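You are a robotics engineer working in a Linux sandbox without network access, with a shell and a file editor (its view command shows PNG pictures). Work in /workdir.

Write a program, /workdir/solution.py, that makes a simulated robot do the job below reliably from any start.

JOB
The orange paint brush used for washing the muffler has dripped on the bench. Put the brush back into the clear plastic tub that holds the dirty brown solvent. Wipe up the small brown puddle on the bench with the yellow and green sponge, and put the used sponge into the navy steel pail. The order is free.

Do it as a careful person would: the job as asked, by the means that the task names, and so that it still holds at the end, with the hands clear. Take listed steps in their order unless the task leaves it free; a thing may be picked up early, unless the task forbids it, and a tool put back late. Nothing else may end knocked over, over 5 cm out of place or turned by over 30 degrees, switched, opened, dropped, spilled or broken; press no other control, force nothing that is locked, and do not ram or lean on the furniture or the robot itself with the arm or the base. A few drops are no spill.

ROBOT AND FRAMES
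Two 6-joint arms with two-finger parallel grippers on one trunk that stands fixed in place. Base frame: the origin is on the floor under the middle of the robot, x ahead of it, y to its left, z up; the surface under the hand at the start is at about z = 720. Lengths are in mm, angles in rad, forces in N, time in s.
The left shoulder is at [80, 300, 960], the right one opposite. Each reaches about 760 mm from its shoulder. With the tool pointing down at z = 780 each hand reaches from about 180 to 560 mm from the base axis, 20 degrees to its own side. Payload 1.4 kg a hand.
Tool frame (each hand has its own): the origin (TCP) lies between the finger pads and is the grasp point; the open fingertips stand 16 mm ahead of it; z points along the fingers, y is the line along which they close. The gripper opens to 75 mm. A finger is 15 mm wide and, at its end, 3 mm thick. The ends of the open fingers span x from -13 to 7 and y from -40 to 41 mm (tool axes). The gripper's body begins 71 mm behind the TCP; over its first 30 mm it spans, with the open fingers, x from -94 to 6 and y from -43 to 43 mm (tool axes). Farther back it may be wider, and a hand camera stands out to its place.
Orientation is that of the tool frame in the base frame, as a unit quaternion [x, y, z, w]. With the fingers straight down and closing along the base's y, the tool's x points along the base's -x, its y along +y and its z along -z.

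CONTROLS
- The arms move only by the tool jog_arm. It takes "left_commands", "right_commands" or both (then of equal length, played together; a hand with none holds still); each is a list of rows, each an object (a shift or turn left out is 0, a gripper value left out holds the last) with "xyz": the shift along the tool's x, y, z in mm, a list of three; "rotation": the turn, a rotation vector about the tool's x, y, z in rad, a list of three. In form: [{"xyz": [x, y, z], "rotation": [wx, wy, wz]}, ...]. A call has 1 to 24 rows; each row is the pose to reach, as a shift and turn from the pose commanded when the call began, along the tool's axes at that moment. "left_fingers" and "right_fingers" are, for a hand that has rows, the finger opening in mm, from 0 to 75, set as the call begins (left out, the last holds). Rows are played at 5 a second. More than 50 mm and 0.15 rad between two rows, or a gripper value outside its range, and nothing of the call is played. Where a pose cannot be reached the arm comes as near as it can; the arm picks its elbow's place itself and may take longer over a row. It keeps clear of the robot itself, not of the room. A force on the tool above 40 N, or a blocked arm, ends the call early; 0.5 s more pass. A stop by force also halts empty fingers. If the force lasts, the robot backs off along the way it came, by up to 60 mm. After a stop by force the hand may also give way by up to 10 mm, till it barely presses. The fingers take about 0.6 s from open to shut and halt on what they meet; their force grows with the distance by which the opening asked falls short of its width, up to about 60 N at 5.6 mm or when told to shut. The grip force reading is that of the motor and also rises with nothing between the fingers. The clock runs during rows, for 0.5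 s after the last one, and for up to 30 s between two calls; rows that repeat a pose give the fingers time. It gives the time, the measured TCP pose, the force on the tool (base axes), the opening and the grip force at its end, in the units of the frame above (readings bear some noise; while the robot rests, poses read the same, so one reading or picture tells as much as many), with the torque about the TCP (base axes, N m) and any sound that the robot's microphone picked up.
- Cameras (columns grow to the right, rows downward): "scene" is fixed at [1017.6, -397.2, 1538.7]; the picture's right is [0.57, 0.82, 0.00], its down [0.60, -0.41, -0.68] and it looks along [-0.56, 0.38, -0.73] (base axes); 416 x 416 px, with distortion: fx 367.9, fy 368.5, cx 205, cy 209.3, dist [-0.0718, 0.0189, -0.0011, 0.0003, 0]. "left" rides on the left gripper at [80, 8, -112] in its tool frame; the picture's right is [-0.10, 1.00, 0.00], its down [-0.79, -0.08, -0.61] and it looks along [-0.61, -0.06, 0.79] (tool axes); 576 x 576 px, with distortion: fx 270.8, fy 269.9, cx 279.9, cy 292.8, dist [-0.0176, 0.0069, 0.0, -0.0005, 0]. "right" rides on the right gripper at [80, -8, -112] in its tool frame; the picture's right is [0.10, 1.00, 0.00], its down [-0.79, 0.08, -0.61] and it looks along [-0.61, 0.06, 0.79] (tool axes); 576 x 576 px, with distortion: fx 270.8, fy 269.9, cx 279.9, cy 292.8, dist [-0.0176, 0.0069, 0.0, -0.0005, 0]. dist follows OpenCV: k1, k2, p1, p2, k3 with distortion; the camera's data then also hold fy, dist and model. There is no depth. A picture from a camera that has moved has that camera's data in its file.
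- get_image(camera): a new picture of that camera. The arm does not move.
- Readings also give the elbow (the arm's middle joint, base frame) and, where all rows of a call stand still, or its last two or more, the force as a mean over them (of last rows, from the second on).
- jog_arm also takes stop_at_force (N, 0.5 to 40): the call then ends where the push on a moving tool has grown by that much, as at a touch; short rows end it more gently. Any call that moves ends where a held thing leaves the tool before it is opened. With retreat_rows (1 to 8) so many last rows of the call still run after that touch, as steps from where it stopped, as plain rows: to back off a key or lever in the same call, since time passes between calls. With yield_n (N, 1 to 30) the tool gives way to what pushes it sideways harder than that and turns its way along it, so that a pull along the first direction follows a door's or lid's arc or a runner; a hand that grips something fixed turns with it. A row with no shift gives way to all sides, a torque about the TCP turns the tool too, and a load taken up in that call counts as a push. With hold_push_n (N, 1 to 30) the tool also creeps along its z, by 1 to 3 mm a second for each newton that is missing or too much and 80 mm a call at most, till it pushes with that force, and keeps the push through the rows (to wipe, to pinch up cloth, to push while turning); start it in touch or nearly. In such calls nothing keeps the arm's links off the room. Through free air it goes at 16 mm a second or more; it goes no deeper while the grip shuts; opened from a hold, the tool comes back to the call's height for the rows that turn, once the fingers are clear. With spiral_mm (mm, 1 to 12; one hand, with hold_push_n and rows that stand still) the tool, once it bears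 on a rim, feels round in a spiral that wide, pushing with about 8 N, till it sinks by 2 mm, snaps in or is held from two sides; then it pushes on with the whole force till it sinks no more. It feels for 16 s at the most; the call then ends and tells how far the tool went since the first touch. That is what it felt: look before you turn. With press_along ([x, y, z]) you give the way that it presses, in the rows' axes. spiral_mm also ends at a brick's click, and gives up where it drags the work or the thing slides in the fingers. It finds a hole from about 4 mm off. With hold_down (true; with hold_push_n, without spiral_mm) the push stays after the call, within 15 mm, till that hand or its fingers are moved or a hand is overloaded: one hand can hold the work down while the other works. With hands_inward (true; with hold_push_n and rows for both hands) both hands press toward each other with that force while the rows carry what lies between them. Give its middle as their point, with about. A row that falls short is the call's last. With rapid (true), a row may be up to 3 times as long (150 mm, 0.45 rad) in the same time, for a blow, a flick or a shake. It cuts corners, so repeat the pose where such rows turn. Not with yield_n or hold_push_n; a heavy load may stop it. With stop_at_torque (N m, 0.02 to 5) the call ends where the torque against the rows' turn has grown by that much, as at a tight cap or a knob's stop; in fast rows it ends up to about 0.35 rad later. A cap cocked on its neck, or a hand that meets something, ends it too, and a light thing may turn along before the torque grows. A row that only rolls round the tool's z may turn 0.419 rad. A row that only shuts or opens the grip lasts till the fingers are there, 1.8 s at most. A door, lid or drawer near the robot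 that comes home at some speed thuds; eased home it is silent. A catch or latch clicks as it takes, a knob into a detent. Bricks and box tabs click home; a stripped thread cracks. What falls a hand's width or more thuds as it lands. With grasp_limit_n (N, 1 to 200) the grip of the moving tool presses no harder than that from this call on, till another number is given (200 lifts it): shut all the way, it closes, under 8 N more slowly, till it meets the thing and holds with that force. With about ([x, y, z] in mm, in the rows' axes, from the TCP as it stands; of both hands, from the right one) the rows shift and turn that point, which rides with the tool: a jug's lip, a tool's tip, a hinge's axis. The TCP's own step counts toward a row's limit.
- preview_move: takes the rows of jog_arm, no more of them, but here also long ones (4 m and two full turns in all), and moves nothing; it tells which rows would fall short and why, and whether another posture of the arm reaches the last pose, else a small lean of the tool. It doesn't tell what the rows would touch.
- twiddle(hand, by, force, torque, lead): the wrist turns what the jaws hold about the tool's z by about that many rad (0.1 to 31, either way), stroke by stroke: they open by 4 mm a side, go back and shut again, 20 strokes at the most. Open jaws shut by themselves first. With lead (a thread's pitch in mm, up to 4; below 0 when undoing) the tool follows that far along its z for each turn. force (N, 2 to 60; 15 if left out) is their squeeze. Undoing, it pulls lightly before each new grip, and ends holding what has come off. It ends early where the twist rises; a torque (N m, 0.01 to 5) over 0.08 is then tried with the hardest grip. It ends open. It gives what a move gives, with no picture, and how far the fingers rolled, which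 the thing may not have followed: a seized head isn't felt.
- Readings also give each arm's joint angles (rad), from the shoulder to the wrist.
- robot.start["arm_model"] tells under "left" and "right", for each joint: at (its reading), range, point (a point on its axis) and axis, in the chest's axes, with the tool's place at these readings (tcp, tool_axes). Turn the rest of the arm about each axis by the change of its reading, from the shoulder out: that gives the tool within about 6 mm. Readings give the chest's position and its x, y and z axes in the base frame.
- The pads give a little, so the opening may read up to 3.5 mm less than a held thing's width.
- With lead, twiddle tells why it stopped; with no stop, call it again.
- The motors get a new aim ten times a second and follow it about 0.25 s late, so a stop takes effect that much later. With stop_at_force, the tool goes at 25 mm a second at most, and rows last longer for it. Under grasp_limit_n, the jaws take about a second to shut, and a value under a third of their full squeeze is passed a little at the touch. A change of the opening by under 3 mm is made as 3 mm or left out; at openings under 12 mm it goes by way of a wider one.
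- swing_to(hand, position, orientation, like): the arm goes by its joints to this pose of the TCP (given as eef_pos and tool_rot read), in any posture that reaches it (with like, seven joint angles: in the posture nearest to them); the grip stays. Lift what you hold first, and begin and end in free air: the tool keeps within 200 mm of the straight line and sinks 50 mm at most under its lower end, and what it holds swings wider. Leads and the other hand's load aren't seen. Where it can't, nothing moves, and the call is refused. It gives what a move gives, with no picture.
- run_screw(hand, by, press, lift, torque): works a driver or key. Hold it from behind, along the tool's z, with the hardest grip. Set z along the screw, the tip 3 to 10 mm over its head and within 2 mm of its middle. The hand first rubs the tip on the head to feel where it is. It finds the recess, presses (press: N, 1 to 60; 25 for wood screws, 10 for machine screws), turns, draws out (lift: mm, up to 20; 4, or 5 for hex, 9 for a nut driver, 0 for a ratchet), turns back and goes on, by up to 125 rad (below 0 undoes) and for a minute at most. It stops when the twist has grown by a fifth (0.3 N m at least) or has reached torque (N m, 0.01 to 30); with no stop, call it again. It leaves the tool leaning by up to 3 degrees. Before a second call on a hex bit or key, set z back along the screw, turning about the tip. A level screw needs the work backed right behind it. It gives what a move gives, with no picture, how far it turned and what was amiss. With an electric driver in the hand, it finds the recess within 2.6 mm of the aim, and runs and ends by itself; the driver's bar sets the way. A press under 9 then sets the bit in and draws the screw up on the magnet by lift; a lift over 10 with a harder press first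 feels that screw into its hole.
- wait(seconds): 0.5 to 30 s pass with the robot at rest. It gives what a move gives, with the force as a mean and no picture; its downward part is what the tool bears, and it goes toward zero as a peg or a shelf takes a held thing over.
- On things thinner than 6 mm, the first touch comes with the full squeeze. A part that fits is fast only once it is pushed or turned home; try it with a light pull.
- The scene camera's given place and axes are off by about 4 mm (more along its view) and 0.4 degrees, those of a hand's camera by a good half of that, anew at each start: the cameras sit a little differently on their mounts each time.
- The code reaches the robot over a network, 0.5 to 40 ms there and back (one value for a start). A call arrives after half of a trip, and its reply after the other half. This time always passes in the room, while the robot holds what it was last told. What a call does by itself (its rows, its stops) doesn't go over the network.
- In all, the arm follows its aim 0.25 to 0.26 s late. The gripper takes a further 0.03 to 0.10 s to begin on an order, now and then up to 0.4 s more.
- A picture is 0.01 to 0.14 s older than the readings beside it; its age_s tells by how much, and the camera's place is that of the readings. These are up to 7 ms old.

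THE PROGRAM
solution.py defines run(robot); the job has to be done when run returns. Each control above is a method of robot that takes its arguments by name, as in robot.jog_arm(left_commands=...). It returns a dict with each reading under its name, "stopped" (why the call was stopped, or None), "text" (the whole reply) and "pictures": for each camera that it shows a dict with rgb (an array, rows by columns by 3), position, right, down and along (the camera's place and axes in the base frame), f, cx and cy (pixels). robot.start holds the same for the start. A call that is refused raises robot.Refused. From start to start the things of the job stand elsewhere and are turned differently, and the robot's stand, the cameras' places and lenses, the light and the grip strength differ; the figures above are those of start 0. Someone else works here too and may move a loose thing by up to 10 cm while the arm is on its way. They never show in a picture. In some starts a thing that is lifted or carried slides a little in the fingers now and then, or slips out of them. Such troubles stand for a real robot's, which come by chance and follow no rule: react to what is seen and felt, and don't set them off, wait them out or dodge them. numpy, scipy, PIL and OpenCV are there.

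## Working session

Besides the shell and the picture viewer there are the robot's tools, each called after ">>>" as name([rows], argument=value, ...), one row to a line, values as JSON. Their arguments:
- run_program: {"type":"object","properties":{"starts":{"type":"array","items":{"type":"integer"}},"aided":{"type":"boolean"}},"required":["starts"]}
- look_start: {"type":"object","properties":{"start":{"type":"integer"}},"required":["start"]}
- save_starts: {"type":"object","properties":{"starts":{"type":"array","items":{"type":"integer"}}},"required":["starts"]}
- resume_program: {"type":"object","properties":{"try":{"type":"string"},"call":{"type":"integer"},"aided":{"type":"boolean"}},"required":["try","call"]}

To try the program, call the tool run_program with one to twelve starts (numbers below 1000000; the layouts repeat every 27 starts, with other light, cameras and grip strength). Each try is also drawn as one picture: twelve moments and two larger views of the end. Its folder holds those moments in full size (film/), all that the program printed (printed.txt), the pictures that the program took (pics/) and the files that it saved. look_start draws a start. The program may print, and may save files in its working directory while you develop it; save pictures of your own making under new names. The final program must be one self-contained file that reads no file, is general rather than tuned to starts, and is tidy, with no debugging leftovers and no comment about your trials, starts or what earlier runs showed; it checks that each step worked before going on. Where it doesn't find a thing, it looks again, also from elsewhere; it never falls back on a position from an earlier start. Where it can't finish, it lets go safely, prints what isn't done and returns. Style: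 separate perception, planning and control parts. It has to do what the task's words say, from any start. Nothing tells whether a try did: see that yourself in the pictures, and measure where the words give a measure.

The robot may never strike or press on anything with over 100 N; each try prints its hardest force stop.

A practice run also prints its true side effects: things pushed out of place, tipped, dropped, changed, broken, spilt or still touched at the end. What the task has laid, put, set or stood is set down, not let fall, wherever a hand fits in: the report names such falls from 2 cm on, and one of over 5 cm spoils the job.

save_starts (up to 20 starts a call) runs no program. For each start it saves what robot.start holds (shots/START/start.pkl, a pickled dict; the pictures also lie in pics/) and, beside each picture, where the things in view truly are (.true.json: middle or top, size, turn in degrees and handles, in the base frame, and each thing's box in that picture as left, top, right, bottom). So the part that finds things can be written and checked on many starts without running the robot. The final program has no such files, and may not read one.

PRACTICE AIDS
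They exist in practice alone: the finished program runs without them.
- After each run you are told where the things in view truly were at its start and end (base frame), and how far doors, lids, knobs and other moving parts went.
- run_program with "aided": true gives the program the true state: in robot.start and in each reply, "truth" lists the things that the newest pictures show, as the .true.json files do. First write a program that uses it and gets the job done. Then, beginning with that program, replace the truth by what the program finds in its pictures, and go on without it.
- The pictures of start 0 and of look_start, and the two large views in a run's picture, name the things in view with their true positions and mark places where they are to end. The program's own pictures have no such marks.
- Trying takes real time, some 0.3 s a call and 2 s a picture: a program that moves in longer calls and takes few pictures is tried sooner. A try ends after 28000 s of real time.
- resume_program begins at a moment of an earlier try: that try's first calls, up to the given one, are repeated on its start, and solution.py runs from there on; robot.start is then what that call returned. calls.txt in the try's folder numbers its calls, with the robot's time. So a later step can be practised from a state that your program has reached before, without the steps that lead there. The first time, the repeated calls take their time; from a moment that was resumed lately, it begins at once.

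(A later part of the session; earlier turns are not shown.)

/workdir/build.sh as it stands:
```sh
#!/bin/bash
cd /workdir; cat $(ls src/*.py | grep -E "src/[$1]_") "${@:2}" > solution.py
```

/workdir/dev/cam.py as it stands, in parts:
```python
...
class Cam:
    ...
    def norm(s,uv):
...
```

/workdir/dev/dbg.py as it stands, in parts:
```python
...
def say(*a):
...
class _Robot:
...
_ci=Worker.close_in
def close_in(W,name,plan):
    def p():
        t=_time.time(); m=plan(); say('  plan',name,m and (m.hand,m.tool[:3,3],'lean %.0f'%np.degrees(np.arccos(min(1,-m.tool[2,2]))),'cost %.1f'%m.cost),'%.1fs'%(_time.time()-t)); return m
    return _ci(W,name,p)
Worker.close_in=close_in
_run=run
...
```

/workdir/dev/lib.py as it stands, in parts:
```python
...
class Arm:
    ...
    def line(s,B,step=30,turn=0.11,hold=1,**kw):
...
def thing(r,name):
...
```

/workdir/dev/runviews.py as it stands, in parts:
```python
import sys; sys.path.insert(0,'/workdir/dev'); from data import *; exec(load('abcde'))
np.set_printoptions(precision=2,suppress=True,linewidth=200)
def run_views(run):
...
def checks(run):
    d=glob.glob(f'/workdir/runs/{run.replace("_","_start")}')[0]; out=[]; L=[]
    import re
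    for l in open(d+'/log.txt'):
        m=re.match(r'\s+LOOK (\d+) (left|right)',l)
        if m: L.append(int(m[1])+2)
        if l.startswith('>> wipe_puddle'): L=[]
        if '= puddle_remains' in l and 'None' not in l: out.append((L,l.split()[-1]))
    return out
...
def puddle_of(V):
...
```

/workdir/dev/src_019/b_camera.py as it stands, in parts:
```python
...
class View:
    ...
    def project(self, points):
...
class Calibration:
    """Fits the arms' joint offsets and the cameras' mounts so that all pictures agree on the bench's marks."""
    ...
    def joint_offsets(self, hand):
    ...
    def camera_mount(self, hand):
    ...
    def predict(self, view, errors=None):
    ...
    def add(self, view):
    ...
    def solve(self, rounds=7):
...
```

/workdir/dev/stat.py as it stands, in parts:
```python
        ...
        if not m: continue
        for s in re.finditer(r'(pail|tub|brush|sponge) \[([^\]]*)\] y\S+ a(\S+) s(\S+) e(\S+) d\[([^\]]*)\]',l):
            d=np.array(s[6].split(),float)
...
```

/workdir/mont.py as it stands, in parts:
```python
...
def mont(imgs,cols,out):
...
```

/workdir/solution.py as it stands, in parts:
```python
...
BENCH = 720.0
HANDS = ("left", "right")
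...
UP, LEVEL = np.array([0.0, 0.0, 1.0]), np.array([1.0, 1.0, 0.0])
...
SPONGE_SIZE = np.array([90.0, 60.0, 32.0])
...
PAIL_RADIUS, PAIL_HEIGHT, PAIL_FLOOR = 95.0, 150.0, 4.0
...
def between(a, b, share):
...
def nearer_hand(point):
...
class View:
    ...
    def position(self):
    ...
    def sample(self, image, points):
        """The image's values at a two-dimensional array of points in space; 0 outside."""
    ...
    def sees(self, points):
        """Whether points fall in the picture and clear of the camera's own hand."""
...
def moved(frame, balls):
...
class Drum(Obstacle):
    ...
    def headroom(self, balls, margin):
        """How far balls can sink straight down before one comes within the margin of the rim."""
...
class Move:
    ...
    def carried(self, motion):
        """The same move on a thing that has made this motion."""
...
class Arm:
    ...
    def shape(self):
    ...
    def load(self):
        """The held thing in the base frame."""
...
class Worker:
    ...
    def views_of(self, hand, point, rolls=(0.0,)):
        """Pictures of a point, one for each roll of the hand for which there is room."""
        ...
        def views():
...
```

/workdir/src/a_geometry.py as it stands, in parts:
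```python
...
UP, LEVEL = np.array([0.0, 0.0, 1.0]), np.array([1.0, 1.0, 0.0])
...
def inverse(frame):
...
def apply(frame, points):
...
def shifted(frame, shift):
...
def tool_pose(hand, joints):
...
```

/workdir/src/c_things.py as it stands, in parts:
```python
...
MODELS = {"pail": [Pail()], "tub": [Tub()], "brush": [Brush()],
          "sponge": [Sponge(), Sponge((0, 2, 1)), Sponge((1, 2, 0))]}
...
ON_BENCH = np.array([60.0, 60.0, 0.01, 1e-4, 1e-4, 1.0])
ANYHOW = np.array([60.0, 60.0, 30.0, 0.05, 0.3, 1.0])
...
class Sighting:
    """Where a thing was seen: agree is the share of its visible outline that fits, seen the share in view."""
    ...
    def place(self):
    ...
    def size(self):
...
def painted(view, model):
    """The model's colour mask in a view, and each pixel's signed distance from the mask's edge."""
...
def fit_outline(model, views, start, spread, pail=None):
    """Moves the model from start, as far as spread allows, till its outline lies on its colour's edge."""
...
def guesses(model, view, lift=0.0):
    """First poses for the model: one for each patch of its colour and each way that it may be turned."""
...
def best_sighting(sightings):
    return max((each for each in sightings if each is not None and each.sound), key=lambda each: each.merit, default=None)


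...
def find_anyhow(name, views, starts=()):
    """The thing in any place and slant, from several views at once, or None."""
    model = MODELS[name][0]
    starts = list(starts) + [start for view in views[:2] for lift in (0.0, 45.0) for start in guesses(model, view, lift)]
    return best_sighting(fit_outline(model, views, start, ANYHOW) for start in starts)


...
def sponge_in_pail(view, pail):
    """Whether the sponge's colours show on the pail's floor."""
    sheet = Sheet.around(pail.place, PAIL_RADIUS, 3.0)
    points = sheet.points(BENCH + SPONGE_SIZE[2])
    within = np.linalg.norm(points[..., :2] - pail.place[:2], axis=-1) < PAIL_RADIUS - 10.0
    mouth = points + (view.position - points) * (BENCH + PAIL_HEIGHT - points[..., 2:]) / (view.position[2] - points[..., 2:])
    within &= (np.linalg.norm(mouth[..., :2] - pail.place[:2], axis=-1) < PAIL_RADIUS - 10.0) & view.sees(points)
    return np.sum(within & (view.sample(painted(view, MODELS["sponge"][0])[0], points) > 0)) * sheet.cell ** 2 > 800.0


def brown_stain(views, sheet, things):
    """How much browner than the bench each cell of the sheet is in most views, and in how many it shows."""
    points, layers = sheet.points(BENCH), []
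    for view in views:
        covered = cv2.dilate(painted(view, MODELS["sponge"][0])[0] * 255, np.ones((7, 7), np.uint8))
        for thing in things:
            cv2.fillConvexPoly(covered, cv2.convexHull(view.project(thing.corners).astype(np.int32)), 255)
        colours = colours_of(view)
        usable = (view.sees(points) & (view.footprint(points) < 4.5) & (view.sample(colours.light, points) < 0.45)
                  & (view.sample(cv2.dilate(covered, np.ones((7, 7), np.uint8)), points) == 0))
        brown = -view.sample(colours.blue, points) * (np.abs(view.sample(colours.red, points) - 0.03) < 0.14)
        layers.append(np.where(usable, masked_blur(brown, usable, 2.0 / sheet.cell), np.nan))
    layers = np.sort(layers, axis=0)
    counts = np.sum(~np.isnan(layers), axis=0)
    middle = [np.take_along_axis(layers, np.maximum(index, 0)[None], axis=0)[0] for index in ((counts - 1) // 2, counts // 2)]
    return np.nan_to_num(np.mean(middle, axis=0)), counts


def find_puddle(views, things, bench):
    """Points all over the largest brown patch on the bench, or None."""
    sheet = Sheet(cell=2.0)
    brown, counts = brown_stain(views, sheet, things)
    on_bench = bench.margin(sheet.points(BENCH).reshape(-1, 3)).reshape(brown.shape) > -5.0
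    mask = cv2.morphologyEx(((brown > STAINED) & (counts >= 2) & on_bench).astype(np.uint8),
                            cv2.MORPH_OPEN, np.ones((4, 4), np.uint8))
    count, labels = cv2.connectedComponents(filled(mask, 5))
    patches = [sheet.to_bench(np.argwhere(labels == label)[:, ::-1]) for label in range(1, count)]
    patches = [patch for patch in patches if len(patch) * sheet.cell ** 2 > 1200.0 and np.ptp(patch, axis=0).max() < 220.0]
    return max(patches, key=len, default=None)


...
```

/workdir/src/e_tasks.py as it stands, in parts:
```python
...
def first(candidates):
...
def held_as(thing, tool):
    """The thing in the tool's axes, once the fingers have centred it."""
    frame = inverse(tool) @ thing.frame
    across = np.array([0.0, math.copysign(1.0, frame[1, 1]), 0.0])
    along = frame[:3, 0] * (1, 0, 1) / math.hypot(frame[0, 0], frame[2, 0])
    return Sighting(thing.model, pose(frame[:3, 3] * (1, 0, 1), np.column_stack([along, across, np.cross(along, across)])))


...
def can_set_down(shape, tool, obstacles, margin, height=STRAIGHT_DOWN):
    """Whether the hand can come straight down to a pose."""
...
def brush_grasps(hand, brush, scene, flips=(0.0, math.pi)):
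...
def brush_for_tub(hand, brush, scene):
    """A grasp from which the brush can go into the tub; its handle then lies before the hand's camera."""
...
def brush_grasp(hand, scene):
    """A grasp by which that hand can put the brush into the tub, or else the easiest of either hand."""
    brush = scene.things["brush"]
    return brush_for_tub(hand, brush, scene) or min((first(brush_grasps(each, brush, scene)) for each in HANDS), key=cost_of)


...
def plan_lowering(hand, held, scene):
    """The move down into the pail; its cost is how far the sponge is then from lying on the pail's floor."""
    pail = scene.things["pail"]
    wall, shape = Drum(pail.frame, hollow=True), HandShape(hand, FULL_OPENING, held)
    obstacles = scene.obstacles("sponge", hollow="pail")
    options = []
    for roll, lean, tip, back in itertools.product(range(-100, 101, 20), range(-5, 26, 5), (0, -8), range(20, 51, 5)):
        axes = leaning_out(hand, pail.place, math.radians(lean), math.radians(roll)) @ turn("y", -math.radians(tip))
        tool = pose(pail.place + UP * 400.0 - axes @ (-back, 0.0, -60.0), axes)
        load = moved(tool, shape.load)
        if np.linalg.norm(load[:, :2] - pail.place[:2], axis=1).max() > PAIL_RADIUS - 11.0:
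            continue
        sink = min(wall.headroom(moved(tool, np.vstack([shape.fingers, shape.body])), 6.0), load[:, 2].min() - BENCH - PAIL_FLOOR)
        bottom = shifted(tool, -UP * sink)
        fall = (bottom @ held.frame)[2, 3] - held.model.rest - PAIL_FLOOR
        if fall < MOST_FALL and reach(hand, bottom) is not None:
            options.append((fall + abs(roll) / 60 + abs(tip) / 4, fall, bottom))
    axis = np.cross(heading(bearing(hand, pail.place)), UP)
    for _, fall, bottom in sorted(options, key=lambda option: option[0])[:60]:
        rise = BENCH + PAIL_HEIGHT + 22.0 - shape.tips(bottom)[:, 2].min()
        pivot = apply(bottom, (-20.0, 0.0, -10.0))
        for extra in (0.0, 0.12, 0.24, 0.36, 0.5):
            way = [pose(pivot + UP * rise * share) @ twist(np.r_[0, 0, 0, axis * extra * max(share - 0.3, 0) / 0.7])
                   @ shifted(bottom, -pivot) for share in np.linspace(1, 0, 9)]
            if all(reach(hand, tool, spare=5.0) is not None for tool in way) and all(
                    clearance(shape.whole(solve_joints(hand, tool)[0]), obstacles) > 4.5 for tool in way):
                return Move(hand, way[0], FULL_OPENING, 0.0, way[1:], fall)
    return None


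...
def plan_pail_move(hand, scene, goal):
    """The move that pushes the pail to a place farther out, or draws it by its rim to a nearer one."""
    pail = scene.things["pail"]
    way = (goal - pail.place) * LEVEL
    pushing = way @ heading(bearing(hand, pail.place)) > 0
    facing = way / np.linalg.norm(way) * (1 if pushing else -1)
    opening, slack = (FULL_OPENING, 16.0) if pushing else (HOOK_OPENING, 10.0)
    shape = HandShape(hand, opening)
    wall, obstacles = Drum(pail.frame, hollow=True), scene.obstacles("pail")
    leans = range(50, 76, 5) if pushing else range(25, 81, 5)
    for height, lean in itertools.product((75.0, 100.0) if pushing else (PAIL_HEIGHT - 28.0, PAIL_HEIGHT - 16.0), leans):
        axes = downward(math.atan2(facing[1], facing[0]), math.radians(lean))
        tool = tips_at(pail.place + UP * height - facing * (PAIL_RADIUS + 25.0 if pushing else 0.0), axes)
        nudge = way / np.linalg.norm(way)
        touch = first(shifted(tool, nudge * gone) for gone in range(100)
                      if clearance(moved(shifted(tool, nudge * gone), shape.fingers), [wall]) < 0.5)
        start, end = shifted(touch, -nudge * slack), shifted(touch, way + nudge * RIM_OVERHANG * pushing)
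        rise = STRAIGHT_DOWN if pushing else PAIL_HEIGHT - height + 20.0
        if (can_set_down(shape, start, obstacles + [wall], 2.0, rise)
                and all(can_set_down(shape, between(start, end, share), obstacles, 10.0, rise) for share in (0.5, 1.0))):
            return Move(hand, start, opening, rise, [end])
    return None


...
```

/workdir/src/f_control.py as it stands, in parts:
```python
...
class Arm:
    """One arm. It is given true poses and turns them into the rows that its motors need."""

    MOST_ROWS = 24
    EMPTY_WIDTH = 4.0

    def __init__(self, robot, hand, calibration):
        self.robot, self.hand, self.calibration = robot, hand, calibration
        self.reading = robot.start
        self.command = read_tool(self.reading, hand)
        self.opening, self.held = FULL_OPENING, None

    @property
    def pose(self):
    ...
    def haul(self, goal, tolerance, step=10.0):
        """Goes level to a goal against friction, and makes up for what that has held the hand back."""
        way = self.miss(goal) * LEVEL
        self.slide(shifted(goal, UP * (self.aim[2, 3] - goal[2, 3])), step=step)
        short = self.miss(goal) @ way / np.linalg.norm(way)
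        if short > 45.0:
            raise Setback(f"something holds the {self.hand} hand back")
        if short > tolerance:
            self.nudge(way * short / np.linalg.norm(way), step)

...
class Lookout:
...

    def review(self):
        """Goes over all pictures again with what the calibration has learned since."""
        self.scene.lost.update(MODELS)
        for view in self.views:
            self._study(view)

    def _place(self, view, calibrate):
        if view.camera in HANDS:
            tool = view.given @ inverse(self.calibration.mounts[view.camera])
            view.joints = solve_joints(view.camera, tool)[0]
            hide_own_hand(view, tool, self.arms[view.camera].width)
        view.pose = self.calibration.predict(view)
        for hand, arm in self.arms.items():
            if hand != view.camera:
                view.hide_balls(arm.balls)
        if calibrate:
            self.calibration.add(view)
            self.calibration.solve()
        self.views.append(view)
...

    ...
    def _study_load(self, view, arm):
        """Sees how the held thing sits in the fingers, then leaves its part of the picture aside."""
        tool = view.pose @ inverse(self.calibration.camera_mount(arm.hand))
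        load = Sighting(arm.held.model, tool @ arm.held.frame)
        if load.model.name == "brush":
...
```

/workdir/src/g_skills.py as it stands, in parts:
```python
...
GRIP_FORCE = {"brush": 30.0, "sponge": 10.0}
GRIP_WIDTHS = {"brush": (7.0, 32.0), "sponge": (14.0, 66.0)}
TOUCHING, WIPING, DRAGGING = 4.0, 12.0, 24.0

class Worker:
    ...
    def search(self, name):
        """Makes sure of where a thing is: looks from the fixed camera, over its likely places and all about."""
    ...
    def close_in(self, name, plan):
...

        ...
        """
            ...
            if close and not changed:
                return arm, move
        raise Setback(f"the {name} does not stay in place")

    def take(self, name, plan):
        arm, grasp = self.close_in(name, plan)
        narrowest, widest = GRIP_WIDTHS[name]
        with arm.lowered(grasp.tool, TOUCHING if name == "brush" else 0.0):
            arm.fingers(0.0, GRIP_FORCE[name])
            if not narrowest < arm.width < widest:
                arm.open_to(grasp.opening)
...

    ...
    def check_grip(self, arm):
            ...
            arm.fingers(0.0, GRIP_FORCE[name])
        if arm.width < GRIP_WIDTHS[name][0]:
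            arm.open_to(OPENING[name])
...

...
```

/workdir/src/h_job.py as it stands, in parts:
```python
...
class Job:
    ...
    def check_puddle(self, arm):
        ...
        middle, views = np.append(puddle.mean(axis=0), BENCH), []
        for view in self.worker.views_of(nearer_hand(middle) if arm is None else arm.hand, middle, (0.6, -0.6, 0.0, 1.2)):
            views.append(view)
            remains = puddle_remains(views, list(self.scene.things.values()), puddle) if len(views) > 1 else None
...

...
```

```bash
cd /workdir && cat > dev/tg2.py <<'E'
import sys,re; sys.path.insert(0,'/workdir/dev'); sys.path.insert(0,'/workdir')
from runviews import *
for d in sorted(glob.glob('/workdir/runs/02[01]_*')):
    run=d.split('/')[-1].replace('_start','_'); V=run_views(run); L=open(d+'/log.txt').read().split('\n')
    last=None; name=None; pos=None
    for i,l in enumerate(L):
        m=re.match(r'>> take (\w+)',l)
        if m: name=m[1]
        m=re.match(r'\s+LOOK (\d+) (left|right)',l)
        if m: last=int(m[1]); seen=re.search(str(name)+r' \[([^\]]*)\]',l); lp=pos
        m=re.search(r'pos \[([^\]]*)\]',l)
        if m: pos=np.array(m[1].split(),float)
        if 'take>fingers' in l:
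            v=V[last+2]; tool=tool_pose(v.camera,v.joints); mount=inverse(tool)@v.given
            if name not in v.found: print(run,name,'not seen'); continue
            a=fit_outline(MODELS[name][0],[v],v.found[name].frame,ON_BENCH)
            t=v.pose@inverse(mount)
            top=a.frame@pose((0,0,a.size[2]/2-10))
            drop=shifted(t,-UP*32)
            print(run,name,last,v.camera,'w',re.search(r' w (\S+)',l)[1],'in tool (seen)',(inverse(drop)@top)[:3,3].round(1),'believed y %.1f'%((v.found[name].frame[:3,3]+UP*(a.size[2]/2-10)-lp+UP*32)@t[:3,1]),'closing dir',t[:3,1],'tool then',lp,'now',t[:3,3].round(1))
E
OMP_NUM_THREADS=1 python3 dev/tg2.py
```

```text
020_139 brush 11 right w 16.2 in tool (seen) [ 7.5 -0.9 17.4] believed y -1.1 closing dir [0.77 0.64 0.01] tool then [ 497.3 -302.6  773.1] now [ 502.  -299.3  771.5]
020_139 brush 16 right w 16.0 in tool (seen) [ 8.3 -3.8 19.8] believed y -3.0 closing dir [0.78 0.63 0.01] tool then [ 476.  -271.8  775. ] now [ 480.8 -268.2  773.9]
020_139 brush 21 left w 15.7 in tool (seen) [-14.1  -2.7  23.4] believed y -2.6 closing dir [ 1.   -0.01  0.  ] tool then [444.  -49.7 772.5] now [444.8 -45.6 774.6]
020_139 sponge 31 left w 45.1 in tool (seen) [2.3 1.3 7.9] believed y -0.7 closing dir [ 0.92  0.38 -0.  ] tool then [538.1  97.3 780.7] now [539.6  96.4 782.3]
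020_139 sponge 49 right w 42.6 in tool (seen) [-26.3   1.7  13.9] believed y 4.5 closing dir [-1.   -0.06 -0.  ] tool then [448.1 -22.6 789. ] now [446.6 -23.2 787.8]
020_145 brush 9 right w 15.7 in tool (seen) [-12.9  -1.   21.6] believed y -1.3 closing dir [0.32 0.95 0.  ] tool then [ 461.2 -201.7  775.6] now [ 462.1 -203.8  775.3]
020_145 brush 16 left w 15.9 in tool (seen) [-13.2   0.6  21.8] believed y -1.8 closing dir [0.97 0.25 0.02] tool then [459.9 -40.  775.3] now [459.7 -45.1 773.1]
020_145 sponge 27 left w 39.7 in tool (seen) [31.4  4.2 16.1] believed y 3.8 closing dir [-0.97  0.2  -0.12] tool then [584.6 294.7 789.4] now [586.2 297.8 785.5]
020_145 sponge 51 right w 43.5 in tool (seen) [-23.6   4.3  14.7] believed y 1.9 closing dir [-0.97  0.26 -0.01] tool then [415.3 -22.  788.8] now [417.4 -22.3 788.5]
020_146 brush 11 right w 16.0 in tool (seen) [-11.8   2.3  19. ] believed y 1.9 closing dir [-0.92  0.4  -0.02] tool then [ 327.  -145.8  774.2] now [ 327.8 -141.5  772.9]
020_146 brush 25 left w 16.0 in tool (seen) [-15.   -2.6  20. ] believed y -1.8 closing dir [0.97 0.25 0.  ] tool then [339.2 -45.7 774.6] now [339.9 -45.  773.8]
020_146 sponge 35 left w 43.6 in tool (seen) [-8.2  4.1  6.9] believed y 2.6 closing dir [ 0.05  1.   -0.  ] tool then [568.5  81.7 778.5] now [567.1  80.8 777.8]
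020_146 sponge 65 right w 48.0 in tool (seen) [-21.8   1.4  11.2] believed y 1.7 closing dir [-0.96 -0.29 -0.01] tool then [353.1 -56.7 788.6] now [352.8 -53.9 785.1]
020_150 brush 8 right w 15.7 in tool (seen) [ 6.2 -3.  22.4] believed y -0.5 closing dir [0.51 0.86 0.01] tool then [ 486.7 -305.6  775.9] now [ 486.4 -298.4  776.6]
020_150 brush 18 left w 15.7 in tool (seen) [-19.2   0.6  18.4] believed y -0.1 closing dir [ 1.    0.01 -0.  ] tool then [440.5 -19.3 774.7] now [439.5 -16.8 772.3]
020_150 sponge 26 left w 44.5 in tool (seen) [-4.8  9.3  6.6] believed y 5.2 closing dir [0.99 0.1  0.1 ] tool then [612.4 146.6 780.5] now [609.2 143.1 776.5]
020_150 sponge 95 right w 44.5 in tool (seen) [-25.4  -7.6  18.3] believed y -5.0 closing dir [0.87 0.49 0.02] tool then [433.1  22.3 792.1] now [435.6  25.  792.3]
020_157 brush 8 left w 16.1 in tool (seen) [-19.3  -1.4  22.4] believed y -3.9 closing dir [ 0.95 -0.31  0.01] tool then [384.7 -51.7 776.3] now [384.7 -44.8 776.2]
020_157 sponge 16 left w 46.8 in tool (seen) [-4.4  5.9 13.8] believed y 2.3 closing dir [ 0.03  1.   -0.01] tool then [610.9 262.4 784.3] now [608.7 263.6 785.4]
020_157 sponge 35 right w 41.4 in tool (seen) [-21.8  -2.   13.9] believed y -3.2 closing dir [0.95 0.31 0.03] tool then [414.5  30.  789.7] now [414.8  26.6 787.9]
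020_158 brush 8 right w 16.0 in tool (seen) [-16.    2.7  19.7] believed y 3.6 closing dir [-0.84  0.53 -0.01] tool then [ 465.5 -207.5  773.7] now [ 464.9 -207.1  773.5]
020_158 brush 13 left w 15.8 in tool (seen) [-15.7   3.6  22.4] believed y 2.5 closing dir [-0.95  0.3  -0.01] tool then [438.4 -49.9 777.6] now [440.8 -47.9 776.6]
020_158 brush 17 left w 15.8 in tool (seen) [-15.2   5.2  27. ] believed y 3.9 closing dir [-0.94  0.34 -0.02] tool then [429.3 -46.9 777.8] now [432.2 -45.  778.3]
020_158 brush 21 left w 15.7 in tool (seen) [-17.6   3.3  24.4] believed y 2.3 closing dir [-0.93  0.36 -0.02] tool then [419.3 -47.9 775.5] now [422.4 -46.3 775.2]
020_158 brush 26 left w 15.7 in tool (seen) [-13.8   5.2  26.5] believed y 4.0 closing dir [-0.89  0.46 -0.02] tool then [419.5 -36.  777.2] now [423.9 -33.8 777.9]
020_158 sponge 37 left w 44.6 in tool (seen) [ 2.2  0.9 13.9] believed y -0.6 closing dir [0.99 0.13 0.01] tool then [540.6  79.2 784.7] now [541.3  77.  787.5]
020_158 sponge 51 right w 38.0 in tool (seen) [-27.3  -5.3  13.4] believed y -5.1 closing dir [-1.   -0.05  0.  ] tool then [436.2 -24.2 784.6] now [436.8 -26.9 787.4]
021_136 brush 11 right w 15.6 in tool (seen) [ 5.5 -5.2 19.2] believed y -3.3 closing dir [0.37 0.93 0.01] tool then [ 359.5 -185.8  774.8] now [ 363.1 -185.2  773.7]
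021_136 brush 22 left w 15.6 in tool (seen) [-15.6  -4.1  24.5] believed y -1.9 closing dir [0.97 0.25 0.01] tool then [340.3   9.8 776.1] now [346.8  12.4 778.4]
021_136 sponge 30 left w 2.8 in tool (seen) [ 1.8 -9.6  2.9] believed y -0.1 closing dir [-1.    0.02  0.02] tool then [564.5  45.5 782.6] now [559.7  44.9 776.6]
021_136 sponge 33 left w 18.8 in tool (seen) [  3.1 -11.9  15.5] believed y -3.9 closing dir [-0.98  0.   -0.18] tool then [606.4  44.4 787.9] now [602.8  46.8 786.4]
021_136 sponge 56 right w 44.4 in tool (seen) [-23.9   1.1  11.4] believed y 2.0 closing dir [-0.96 -0.29 -0.  ] tool then [314.3 -53.3 788.4] now [313.4 -53.9 785.2]
021_138 brush 8 right w 15.7 in tool (seen) [-17.    0.4  21.3] believed y -1.0 closing dir [ 0.24  0.97 -0.  ] tool then [ 460.9 -213.4  775.9] now [ 460.6 -210.6  774.9]
021_138 brush 16 left w 15.8 in tool (seen) [-15.7  -8.3  30.2] believed y -3.9 closing dir [0.96 0.28 0.01] tool then [459.   19.8 774.4] now [463.6  27.5 777. ]
021_138 sponge 25 left w 45.5 in tool (seen) [-8.7 -2.8 15.6] believed y 1.6 closing dir [-0.16  0.99 -0.  ] tool then [642.5  61.7 778.3] now [640.2  67.4 780.5]
021_138 sponge 48 right w 43.6 in tool (seen) [-26.5   2.7  20. ] believed y 1.9 closing dir [-0.99 -0.08 -0.11] tool then [445.5   3.7 793.3] now [446.8   1.1 796. ]
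021_140 brush 11 right w 15.8 in tool (seen) [ 7.6 -5.2 22.5] believed y -1.8 closing dir [0.25 0.97 0.01] tool then [ 440.5 -298.3  773.9] now [ 439.5 -299.6  776.6]
021_140 brush 22 left w 16.0 in tool (seen) [-13.9   0.1  19.1] believed y -2.4 closing dir [ 1.   -0.01  0.02] tool then [402.9   7.8 776.4] now [404.2   5.7 772.9]
021_140 sponge 30 left w 44.9 in tool (seen) [-2.8  0.4 19.2] believed y -0.4 closing dir [0.85 0.53 0.02] tool then [620.8  54.2 782.3] now [619.4  51.5 787.8]
021_140 sponge 46 right w 44.3 in tool (seen) [-27.5   1.7  16.4] believed y 3.7 closing dir [-1.    0.01 -0.01] tool then [401.7 -74.9 788.9] now [399.1 -77.  790.4]
021_142 brush 9 left w 16.0 in tool (seen) [-12.9   2.6  21.7] believed y 5.3 closing dir [-0.01  1.   -0.01] tool then [ 370.7 -123.3  774.6] now [ 371.3 -121.1  772.9]
021_142 sponge 18 left w 48.4 in tool (seen) [-2.7  0.6 11.4] believed y 0.8 closing dir [0.06 1.   0.  ] tool then [569.9  55.7 782. ] now [569.5  54.5 783.7]
021_142 sponge 37 right w 43.7 in tool (seen) [-27.9   3.1  16.2] believed y 3.2 closing dir [-0.97 -0.24 -0.01] tool then [370.8 -57.9 789.5] now [371.6 -62.2 790.1]
021_144 brush 17 right w 15.8 in tool (seen) [-15.5  -4.   20.1] believed y -1.9 closing dir [-0.9  -0.43 -0.01] tool then [ 394.4 -216.6  771.4] now [ 393.7 -220.2  774.1]
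021_144 brush 32 left w 15.8 in tool (seen) [-15.9  -4.7  23.6] believed y -0.8 closing dir [0.97 0.26 0.01] tool then [421.2 -18.2 776.8] now [424.3 -16.3 777.5]
021_144 sponge 43 right w 49.2 in tool (seen) [-0.7  1.4 16.1] believed y 2.2 closing dir [-0.58  0.82 -0.01] tool then [609.7  56.1 782.7] now [606.7  54.4 784.8]
021_144 sponge 68 right w 41.3 in tool (seen) [-25.8   2.8  17.7] believed y 4.1 closing dir [-1.    0.02 -0.01] tool then [406.  -22.3 788. ] now [404.3 -24.4 791.5]
021_147 brush 8 left w 16.4 in tool (seen) [-21.6  -1.6  27.9] believed y -2.5 closing dir [ 0.96 -0.29  0.01] tool then [ 435.6 -114.2  774.3] now [ 434.  -111.9  770.7]
021_147 sponge 20 left w 46.5 in tool (seen) [-4.7  0.5 17. ] believed y 1.6 closing dir [-0.98 -0.22 -0.01] tool then [538.2 208.4 784.5] now [535.8 203.4 791.1]
021_147 sponge 40 right w 42.0 in tool (seen) [-26.8   3.1  12.8] believed y 2.3 closing dir [-0.99  0.03 -0.11] tool then [415.1 -25.1 790.5] now [414.7 -28.1 791.4]
021_148 brush 12 right w 17.5 in tool (seen) [ 5.6 -3.6 19.4] believed y -3.5 closing dir [0.81 0.59 0.01] tool then [ 434.6 -372.1  774.3] now [ 433.7 -368.2  773.5]
021_148 brush 23 left w 15.8 in tool (seen) [-20.7  -1.7  21.2] believed y -3.0 closing dir [ 1.   -0.    0.01] tool then [383.6 -19.5 775.5] now [383.  -14.6 775.1]
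021_148 brush 27 left w 15.8 in tool (seen) [-19.6  -0.8  22.2] believed y -2.4 closing dir [1.   0.01 0.01] tool then [378.5 -12.7 776.3] now [377.8  -7.8 776.1]
021_148 sponge 34 left w 49.2 in tool (seen) [-9.   7.4 10.9] believed y 2.3 closing dir [ 0.93  0.36 -0.  ] tool then [608.5 134.3 780. ] now [603.  135.8 779. ]
021_148 sponge 55 right w 43.1 in tool (seen) [-25.    1.5  12.3] believed y 1.3 closing dir [-0.96 -0.27 -0.01] tool then [409.8 -53.9 787.2] now [410.5 -54.9 786.2]
021_151 brush 11 left w 16.7 in tool (seen) [-23.7  -1.5  20. ] believed y -2.8 closing dir [ 1.   -0.    0.01] tool then [ 310.3 -118.6  776.2] now [ 310.2 -109.8  774.2]
021_151 brush 24 left w 16.3 in tool (seen) [-21.    0.9  21.8] believed y -0.7 closing dir [1.   0.01 0.01] tool then [ 302.4 -109.5  776.2] now [ 301.1 -101.1  775.8]
021_151 sponge 34 left w 45.6 in tool (seen) [-0.9  6.7 17.9] believed y 0.7 closing dir [ 0.48  0.88 -0.01] tool then [541.4 137.4 788.1] now [536.5 136.5 791.4]
021_151 sponge 57 right w 45.6 in tool (seen) [-21.    1.2  11. ] believed y 2.3 closing dir [-0.97 -0.26 -0.01] tool then [370.  -48.5 787. ] now [369.7 -44.9 784.7]
021_156 brush 10 right w 16.1 in tool (seen) [ 8.1  4.5 23.3] believed y 2.9 closing dir [-0.68  0.74 -0.01] tool then [ 490.  -262.   776.4] now [ 491.6 -267.9  778. ]
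021_156 brush 17 left w 16.3 in tool (seen) [-14.4  -5.4  22.5] believed y -4.2 closing dir [ 1.   -0.    0.02] tool then [385.7  13.2 771.6] now [389.8  12.1 770.4]
021_156 sponge 29 left w 50.4 in tool (seen) [ 0.3  2.  15.1] believed y 3.0 closing dir [-0.98  0.22 -0.01] tool then [524.8  45.6 787.4] now [525.9  48.7 789. ]
021_156 sponge 45 right w 44.9 in tool (seen) [-25.6   1.7  19. ] believed y 0.2 closing dir [-1.   -0.03 -0.01] tool then [382.1 -22.4 790.9] now [383.6 -24.9 792.7]
```

```bash
cd /workdir && cat > dev/tmount.py <<'E'
import sys,re; sys.path.insert(0,'/workdir/dev'); sys.path.insert(0,'/workdir')
from runviews import *
from mont import mont
ims=[]
for a in sys.argv[1:]:
    run,k=a.split(':'); k=int(k)+2; V=run_views(run)
    mounts={v.camera:inverse(tool_pose(v.camera,v.joints))@v.given for v in V[:3] if v.camera!='scene'}
    C=Calibration(mounts)
    for i,v in enumerate(V[:k+1]):
        v.pose=C.predict(v)
        if i<3 or v.camera!='scene': C.add(v); C.solve()
    v=V[k]; h=v.camera; M=tool_pose(h,v.joints+C.joint_offsets(h))
    print(run,h,'mount err',C.errors[C.SLOTS[h]][6:9],np.degrees(C.errors[C.SLOTS[h]][9:]),'joint',np.degrees(C.joint_offsets(h)),'drift given',(M-v.pose@inverse(mounts[h]))[:3,3],'calibrated',(M-v.pose@inverse(C.camera_mount(h)))[:3,3],'pairs',sum(len(p[2]) for p in C.pairs if p[0]==len(C.views)-1))
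    S=4; im=cv2.resize((255*(v.rgb/255.)**.6).astype(np.uint8),None,fx=S,fy=S,interpolation=cv2.INTER_CUBIC)
    for mt,col in ((mounts[h],(0,255,255)),(C.camera_mount(h),(255,0,0))):
        t=v.pose@inverse(mt)
        for s in (1,-1):
            P=(v.project(apply(t,[(-13,s*37.4,16),(7,s*37.4,16)]))+.5)*S
            cv2.line(im,tuple(P[0].astype(int)),tuple(P[1].astype(int)),col,1)
    ims.append(im[1000:1400,720:1520].copy())
mont(ims,2,'/workdir/v/a.png')
E
OMP_NUM_THREADS=1 python3 dev/tmount.py 021_136:30 020_150:26 021_148:34 021_151:34 021_144:43 020_157:16
```

```text
021_136 left mount err [-0.19  1.78 -5.22] [-0.39  0.21  0.15] joint [-0.11  1.43  0.04  3.06  1.9  -0.32] drift given [ 7.56 -2.29  1.01] calibrated [ 7.27 -1.82  6.85] pairs 313
020_150 left mount err [-0.95 -4.22  4.42] [-0.08 -0.28 -0.22] joint [ 1.28  0.36 -0.38  1.54 -0.06 -0.66] drift given [2.42 4.02 4.75] calibrated [ 1.62  1.52 -0.86] pairs 308
021_148 left mount err [-1.58 -1.45 -1.  ] [ 0.23 -0.16  0.01] joint [ 0.93 -0.22  0.1   1.51 -0.92  1.42] drift given [ 4.6  -0.13  1.18] calibrated [ 2.29  0.98 -0.38] pairs 216
021_151 left mount err [-1.83 -1.93 -1.99] [ 0.14 -0.41 -0.3 ] joint [ 1.33  0.99 -0.96  1.6  -0.37 -1.2 ] drift given [ 4.37  3.81 -2.63] calibrated [ 0.3   3.16 -3.07] pairs 308
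021_144 right mount err [ 2.04  3.21 -2.54] [ 0.01 -0.1  -0.25] joint [-0.56  0.56  0.03 -0.75  0.71 -1.79] drift given [ 3.11  0.42 -2.09] calibrated [0.16 0.64 1.23] pairs 328
020_157 left mount err [-1.22 -1.41 -1.37] [-0.05 -0.06 -0.15] joint [ 0.26 -0.06  0.51 -0.67  0.69 -2.89] drift given [ 2.66  3.09 -0.86] calibrated [ 0.65  1.97 -1.29] pairs 320
```

View /workdir/v/a.png

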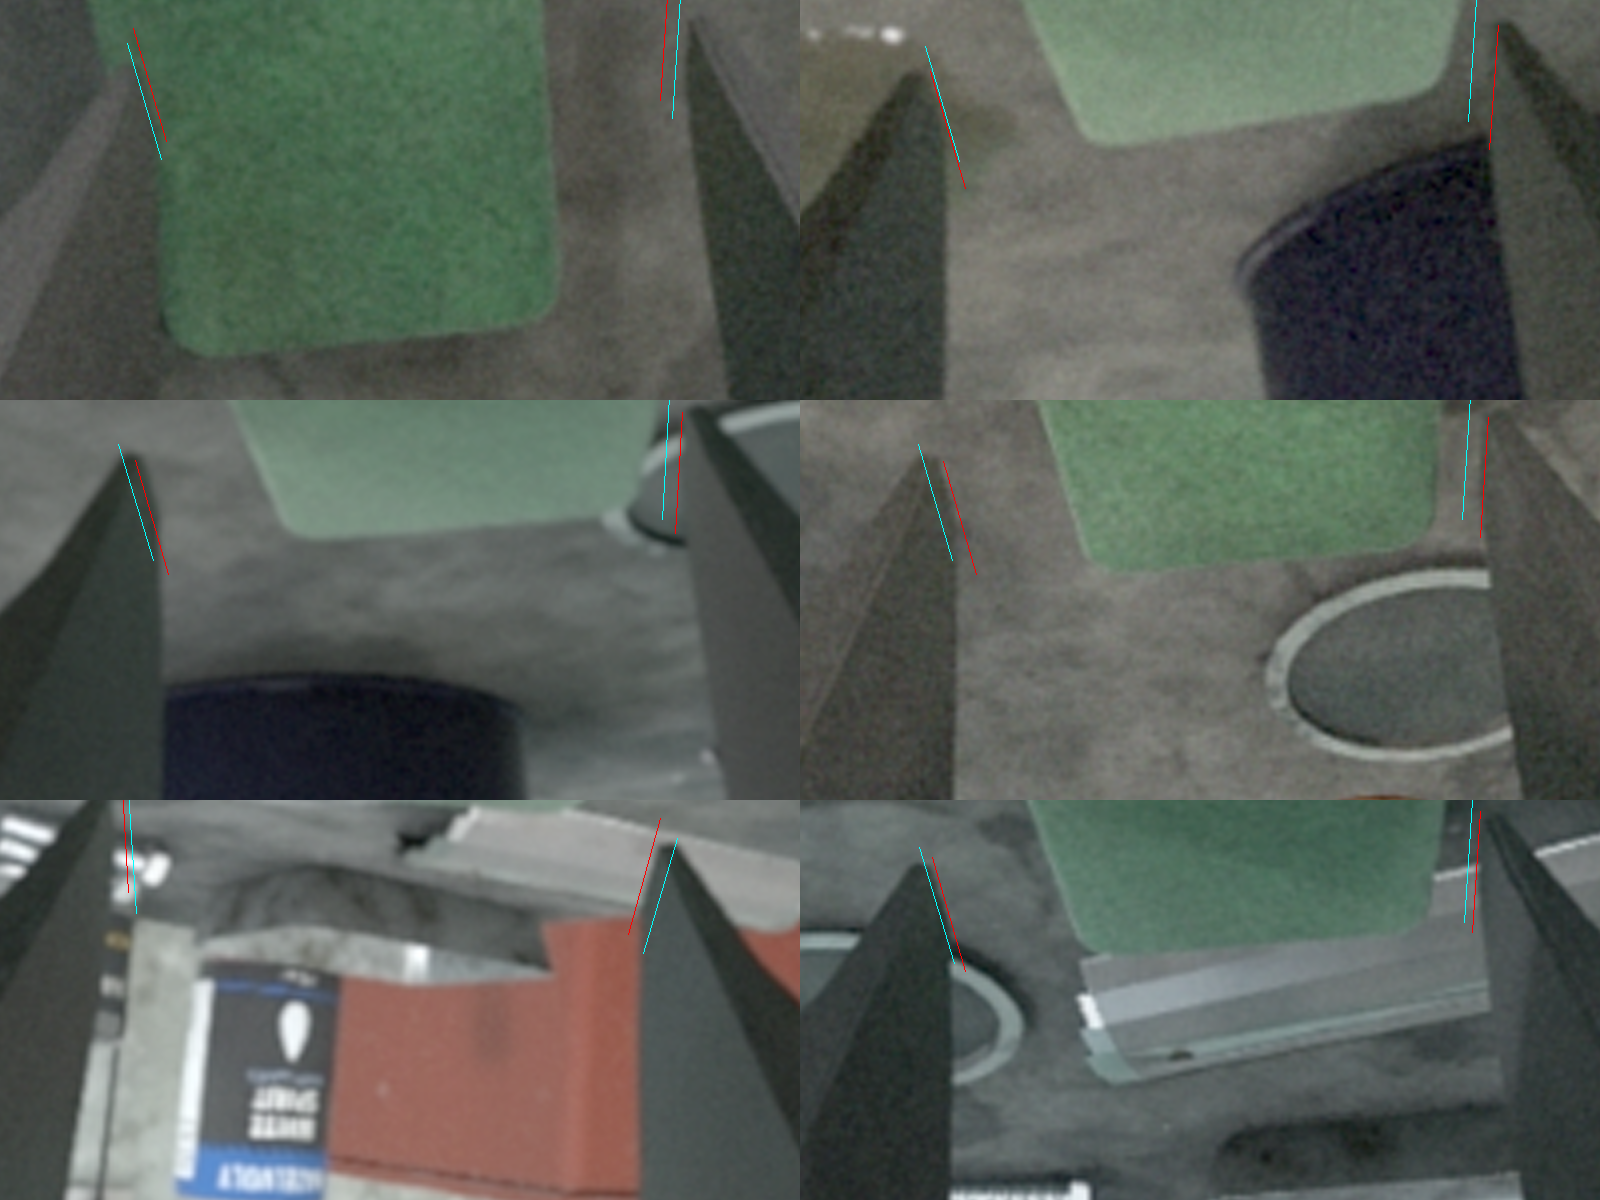

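```bash
cd /workdir && cp -r src dev/src_021 && python3 - <<'E'
import re
def sub(f,a,b):
    s=open(f).read(); assert s.count(a)==1,(f,a,s.count(a)); open(f,'w').write(s.replace(a,b))
f='src/f_control.py'
sub(f,"    EMPTY_WIDTH = 4.0\n","    EMPTY_WIDTH = 6.0\n")
sub(f,"if short > 45.0:","if short > 65.0:")
sub(f,'''    def review(self):''','''    def drift(self, hand):
        """The level shift from where a hand's last picture puts it to where its motors do."""
        view = [view for view in self.views if view.camera == hand][-1]
        return np.clip((self.arms[hand].pose - self._tool_of(view))[:3, 3], -10.0, 10.0) * LEVEL

    def review(self):''')
sub(f,'''    def _place(self, view, calibrate):''','''    def _tool_of(self, view):
        return view.pose @ inverse(self.calibration.camera_mount(view.camera))

    def _place(self, view, calibrate):''')
sub(f,"        tool = view.pose @ inverse(self.calibration.camera_mount(arm.hand))\n","        tool = self._tool_of(view)\n")
g='src/g_skills.py'
sub(g,'''GRIP_WIDTHS = {"brush": (7.0, 32.0), "sponge": (14.0, 66.0)}\n''','')
sub(g,'''                return arm, move
''','''                drift = pose(self.lookout.drift(arm.hand))
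                seen.frame = drift @ seen.frame
                return arm, move.carried(drift)
''')
sub(g,'''        narrowest, widest = GRIP_WIDTHS[name]
''','''        breadth = grasp.held.size[1]
''')
sub(g,"if not narrowest < arm.width < widest:","if not 0.42 * breadth < arm.width < breadth + 5.0:")
sub(g,"if arm.width < GRIP_WIDTHS[name][0]:","if arm.width < Arm.EMPTY_WIDTH:")
E
grep -n "GRIP_WIDTHS" src/*.py; python3 - <<'E'
s=open('/workdir/dev/dbg.py').read()
s=s.replace("    return _ci(W,name,p)\n","    r=_ci(W,name,p); say('  = drift',W.lookout.drift(r[0].hand)[:2]); return r\n")
open('/workdir/dev/dbg.py','w').write(s)
E
./build.sh a-h dev/dbg.py && python3 -c "import ast;ast.parse(open('solution.py').read())"; awk 'length>120{print FILENAME": "FNR": "length}' src/*.py
```

```text
src/c_things.py: 311: 122
src/c_things.py: 340: 121
src/c_things.py: 356: 126
src/c_things.py: 375: 126
src/c_things.py: 388: 123
src/e_tasks.py: 83: 123
src/e_tasks.py: 209: 125
src/e_tasks.py: 390: 130
src/e_tasks.py: 424: 121
src/e_tasks.py: 433: 121
src/h_job.py: 131: 122
```

```bash
cd /workdir && python3 - <<'E'
def sub(f,a,b):
    s=open(f).read(); assert s.count(a)==1,(f,a,s.count(a)); open(f,'w').write(s.replace(a,b))
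c='src/c_things.py'
sub(c,'''    return max((each for each in sightings if each is not None and each.sound), key=lambda each: each.merit, default=None)
''','''    sound = (each for each in sightings if each is not None and each.sound)
    return max(sound, key=lambda each: each.merit, default=None)
''')
sub(c,'''    starts = list(starts) + [start for view in views[:2] for lift in (0.0, 45.0) for start in guesses(model, view, lift)]
    return best_sighting(fit_outline(model, views, start, ANYHOW) for start in starts)
''','''    guessed = [start for view in views[:2] for lift in (0.0, 45.0) for start in guesses(model, view, lift)]
    return best_sighting(fit_outline(model, views, start, ANYHOW) for start in [*starts, *guessed])
''')
sub(c,'''    points = sheet.points(BENCH + SPONGE_SIZE[2])
    within = np.linalg.norm(points[..., :2] - pail.place[:2], axis=-1) < PAIL_RADIUS - 10.0
    mouth = points + (view.position - points) * (BENCH + PAIL_HEIGHT - points[..., 2:]) / (view.position[2] - points[..., 2:])
    within &= (np.linalg.norm(mouth[..., :2] - pail.place[:2], axis=-1) < PAIL_RADIUS - 10.0) & view.sees(points)
    return np.sum(within & (view.sample(painted(view, MODELS["sponge"][0])[0], points) > 0)) * sheet.cell ** 2 > 800.0
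''','''    top = BENCH + SPONGE_SIZE[2]
    points = sheet.points(top)
    mouth = points + (view.position - points) * (BENCH + PAIL_HEIGHT - top) / (view.position[2] - top)
    shows = view.sees(points) & (view.sample(painted(view, MODELS["sponge"][0])[0], points) > 0)
    for level in (points, mouth):
        shows &= np.linalg.norm(level[..., :2] - pail.place[:2], axis=-1) < PAIL_RADIUS - 10.0
    return np.sum(shows) * sheet.cell ** 2 > 800.0
''')
sub(c,'''    middle = [np.take_along_axis(layers, np.maximum(index, 0)[None], axis=0)[0] for index in ((counts - 1) // 2, counts // 2)]
    return np.nan_to_num(np.mean(middle, axis=0)), counts
''','''    middle = np.take_along_axis(layers, np.maximum([(counts - 1) // 2, counts // 2], 0), axis=0)
    return np.nan_to_num(middle.mean(axis=0)), counts
''')
sub(c,'''    patches = [patch for patch in patches if len(patch) * sheet.cell ** 2 > 1200.0 and np.ptp(patch, axis=0).max() < 220.0]
''','''    patches = [patch for patch in patches
               if len(patch) * sheet.cell ** 2 > 1200.0 and np.ptp(patch, axis=0).max() < 220.0]
''')
e='src/e_tasks.py'
sub(e,'''    return Sighting(thing.model, pose(frame[:3, 3] * (1, 0, 1), np.column_stack([along, across, np.cross(along, across)])))
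''','''    axes = np.column_stack([along, across, np.cross(along, across)])
    return Sighting(thing.model, pose(frame[:3, 3] * (1, 0, 1), axes))
''')
sub(e,'''    return brush_for_tub(hand, brush, scene) or min((first(brush_grasps(each, brush, scene)) for each in HANDS), key=cost_of)
''','''    easiest = (first(brush_grasps(each, brush, scene)) for each in HANDS)
    return brush_for_tub(hand, brush, scene) or min(easiest, key=cost_of)
''')
sub(e,'''        sink = min(wall.headroom(moved(tool, np.vstack([shape.fingers, shape.body])), 6.0), load[:, 2].min() - BENCH - PAIL_FLOOR)
        bottom = shifted(tool, -UP * sink)
''','''        to_rim = wall.headroom(moved(tool, np.vstack([shape.fingers, shape.body])), 6.0)
        bottom = shifted(tool, -UP * min(to_rim, load[:, 2].min() - BENCH - PAIL_FLOOR))
''')
sub(e,'''    leans = range(50, 76, 5) if pushing else range(25, 81, 5)
    for height, lean in itertools.product((75.0, 100.0) if pushing else (PAIL_HEIGHT - 28.0, PAIL_HEIGHT - 16.0), leans):
''','''    heights = (75.0, 100.0) if pushing else (PAIL_HEIGHT - 28.0, PAIL_HEIGHT - 16.0)
    leans = range(50, 76, 5) if pushing else range(25, 81, 5)
    for height, lean in itertools.product(heights, leans):
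''')
sub(e,'''        if (can_set_down(shape, start, obstacles + [wall], 2.0, rise)
                and all(can_set_down(shape, between(start, end, share), obstacles, 10.0, rise) for share in (0.5, 1.0))):
''','''        if can_set_down(shape, start, obstacles + [wall], 2.0, rise) and all(
                can_set_down(shape, between(start, end, share), obstacles, 10.0, rise) for share in (0.5, 1.0)):
''')
h='src/h_job.py'
sub(h,'''        for view in self.worker.views_of(nearer_hand(middle) if arm is None else arm.hand, middle, (0.6, -0.6, 0.0, 1.2)):
''','''        hand = nearer_hand(middle) if arm is None else arm.hand
        for view in self.worker.views_of(hand, middle, (0.6, -0.6, 0.0, 1.2)):
''')
E
awk 'length>120{print FILENAME": "FNR": "length}' src/*.py; ./build.sh a-h; python3 -m pyflakes solution.py 2>&1 | head; ./build.sh a-h dev/dbg.py; OMP_NUM_THREADS=1 python3 - <<'E'
import sys; sys.path.insert(0,'/workdir/dev'); sys.path.insert(0,'/workdir')
from runviews import *
V=run_views('021_136'); p=puddle_of(V); print(len(p),p.mean(0))
for k in range(len(V)-12,len(V)):
    v=V[k]
    if v.camera!='scene' and 'pail' in v.found: print(k,sponge_in_pail(v,v.found['pail']))
E
```

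```text
python3.13: No module named pyflakes
1804 [423.93  35.81]
60 False
61 False
62 True
64 False
68 False
```

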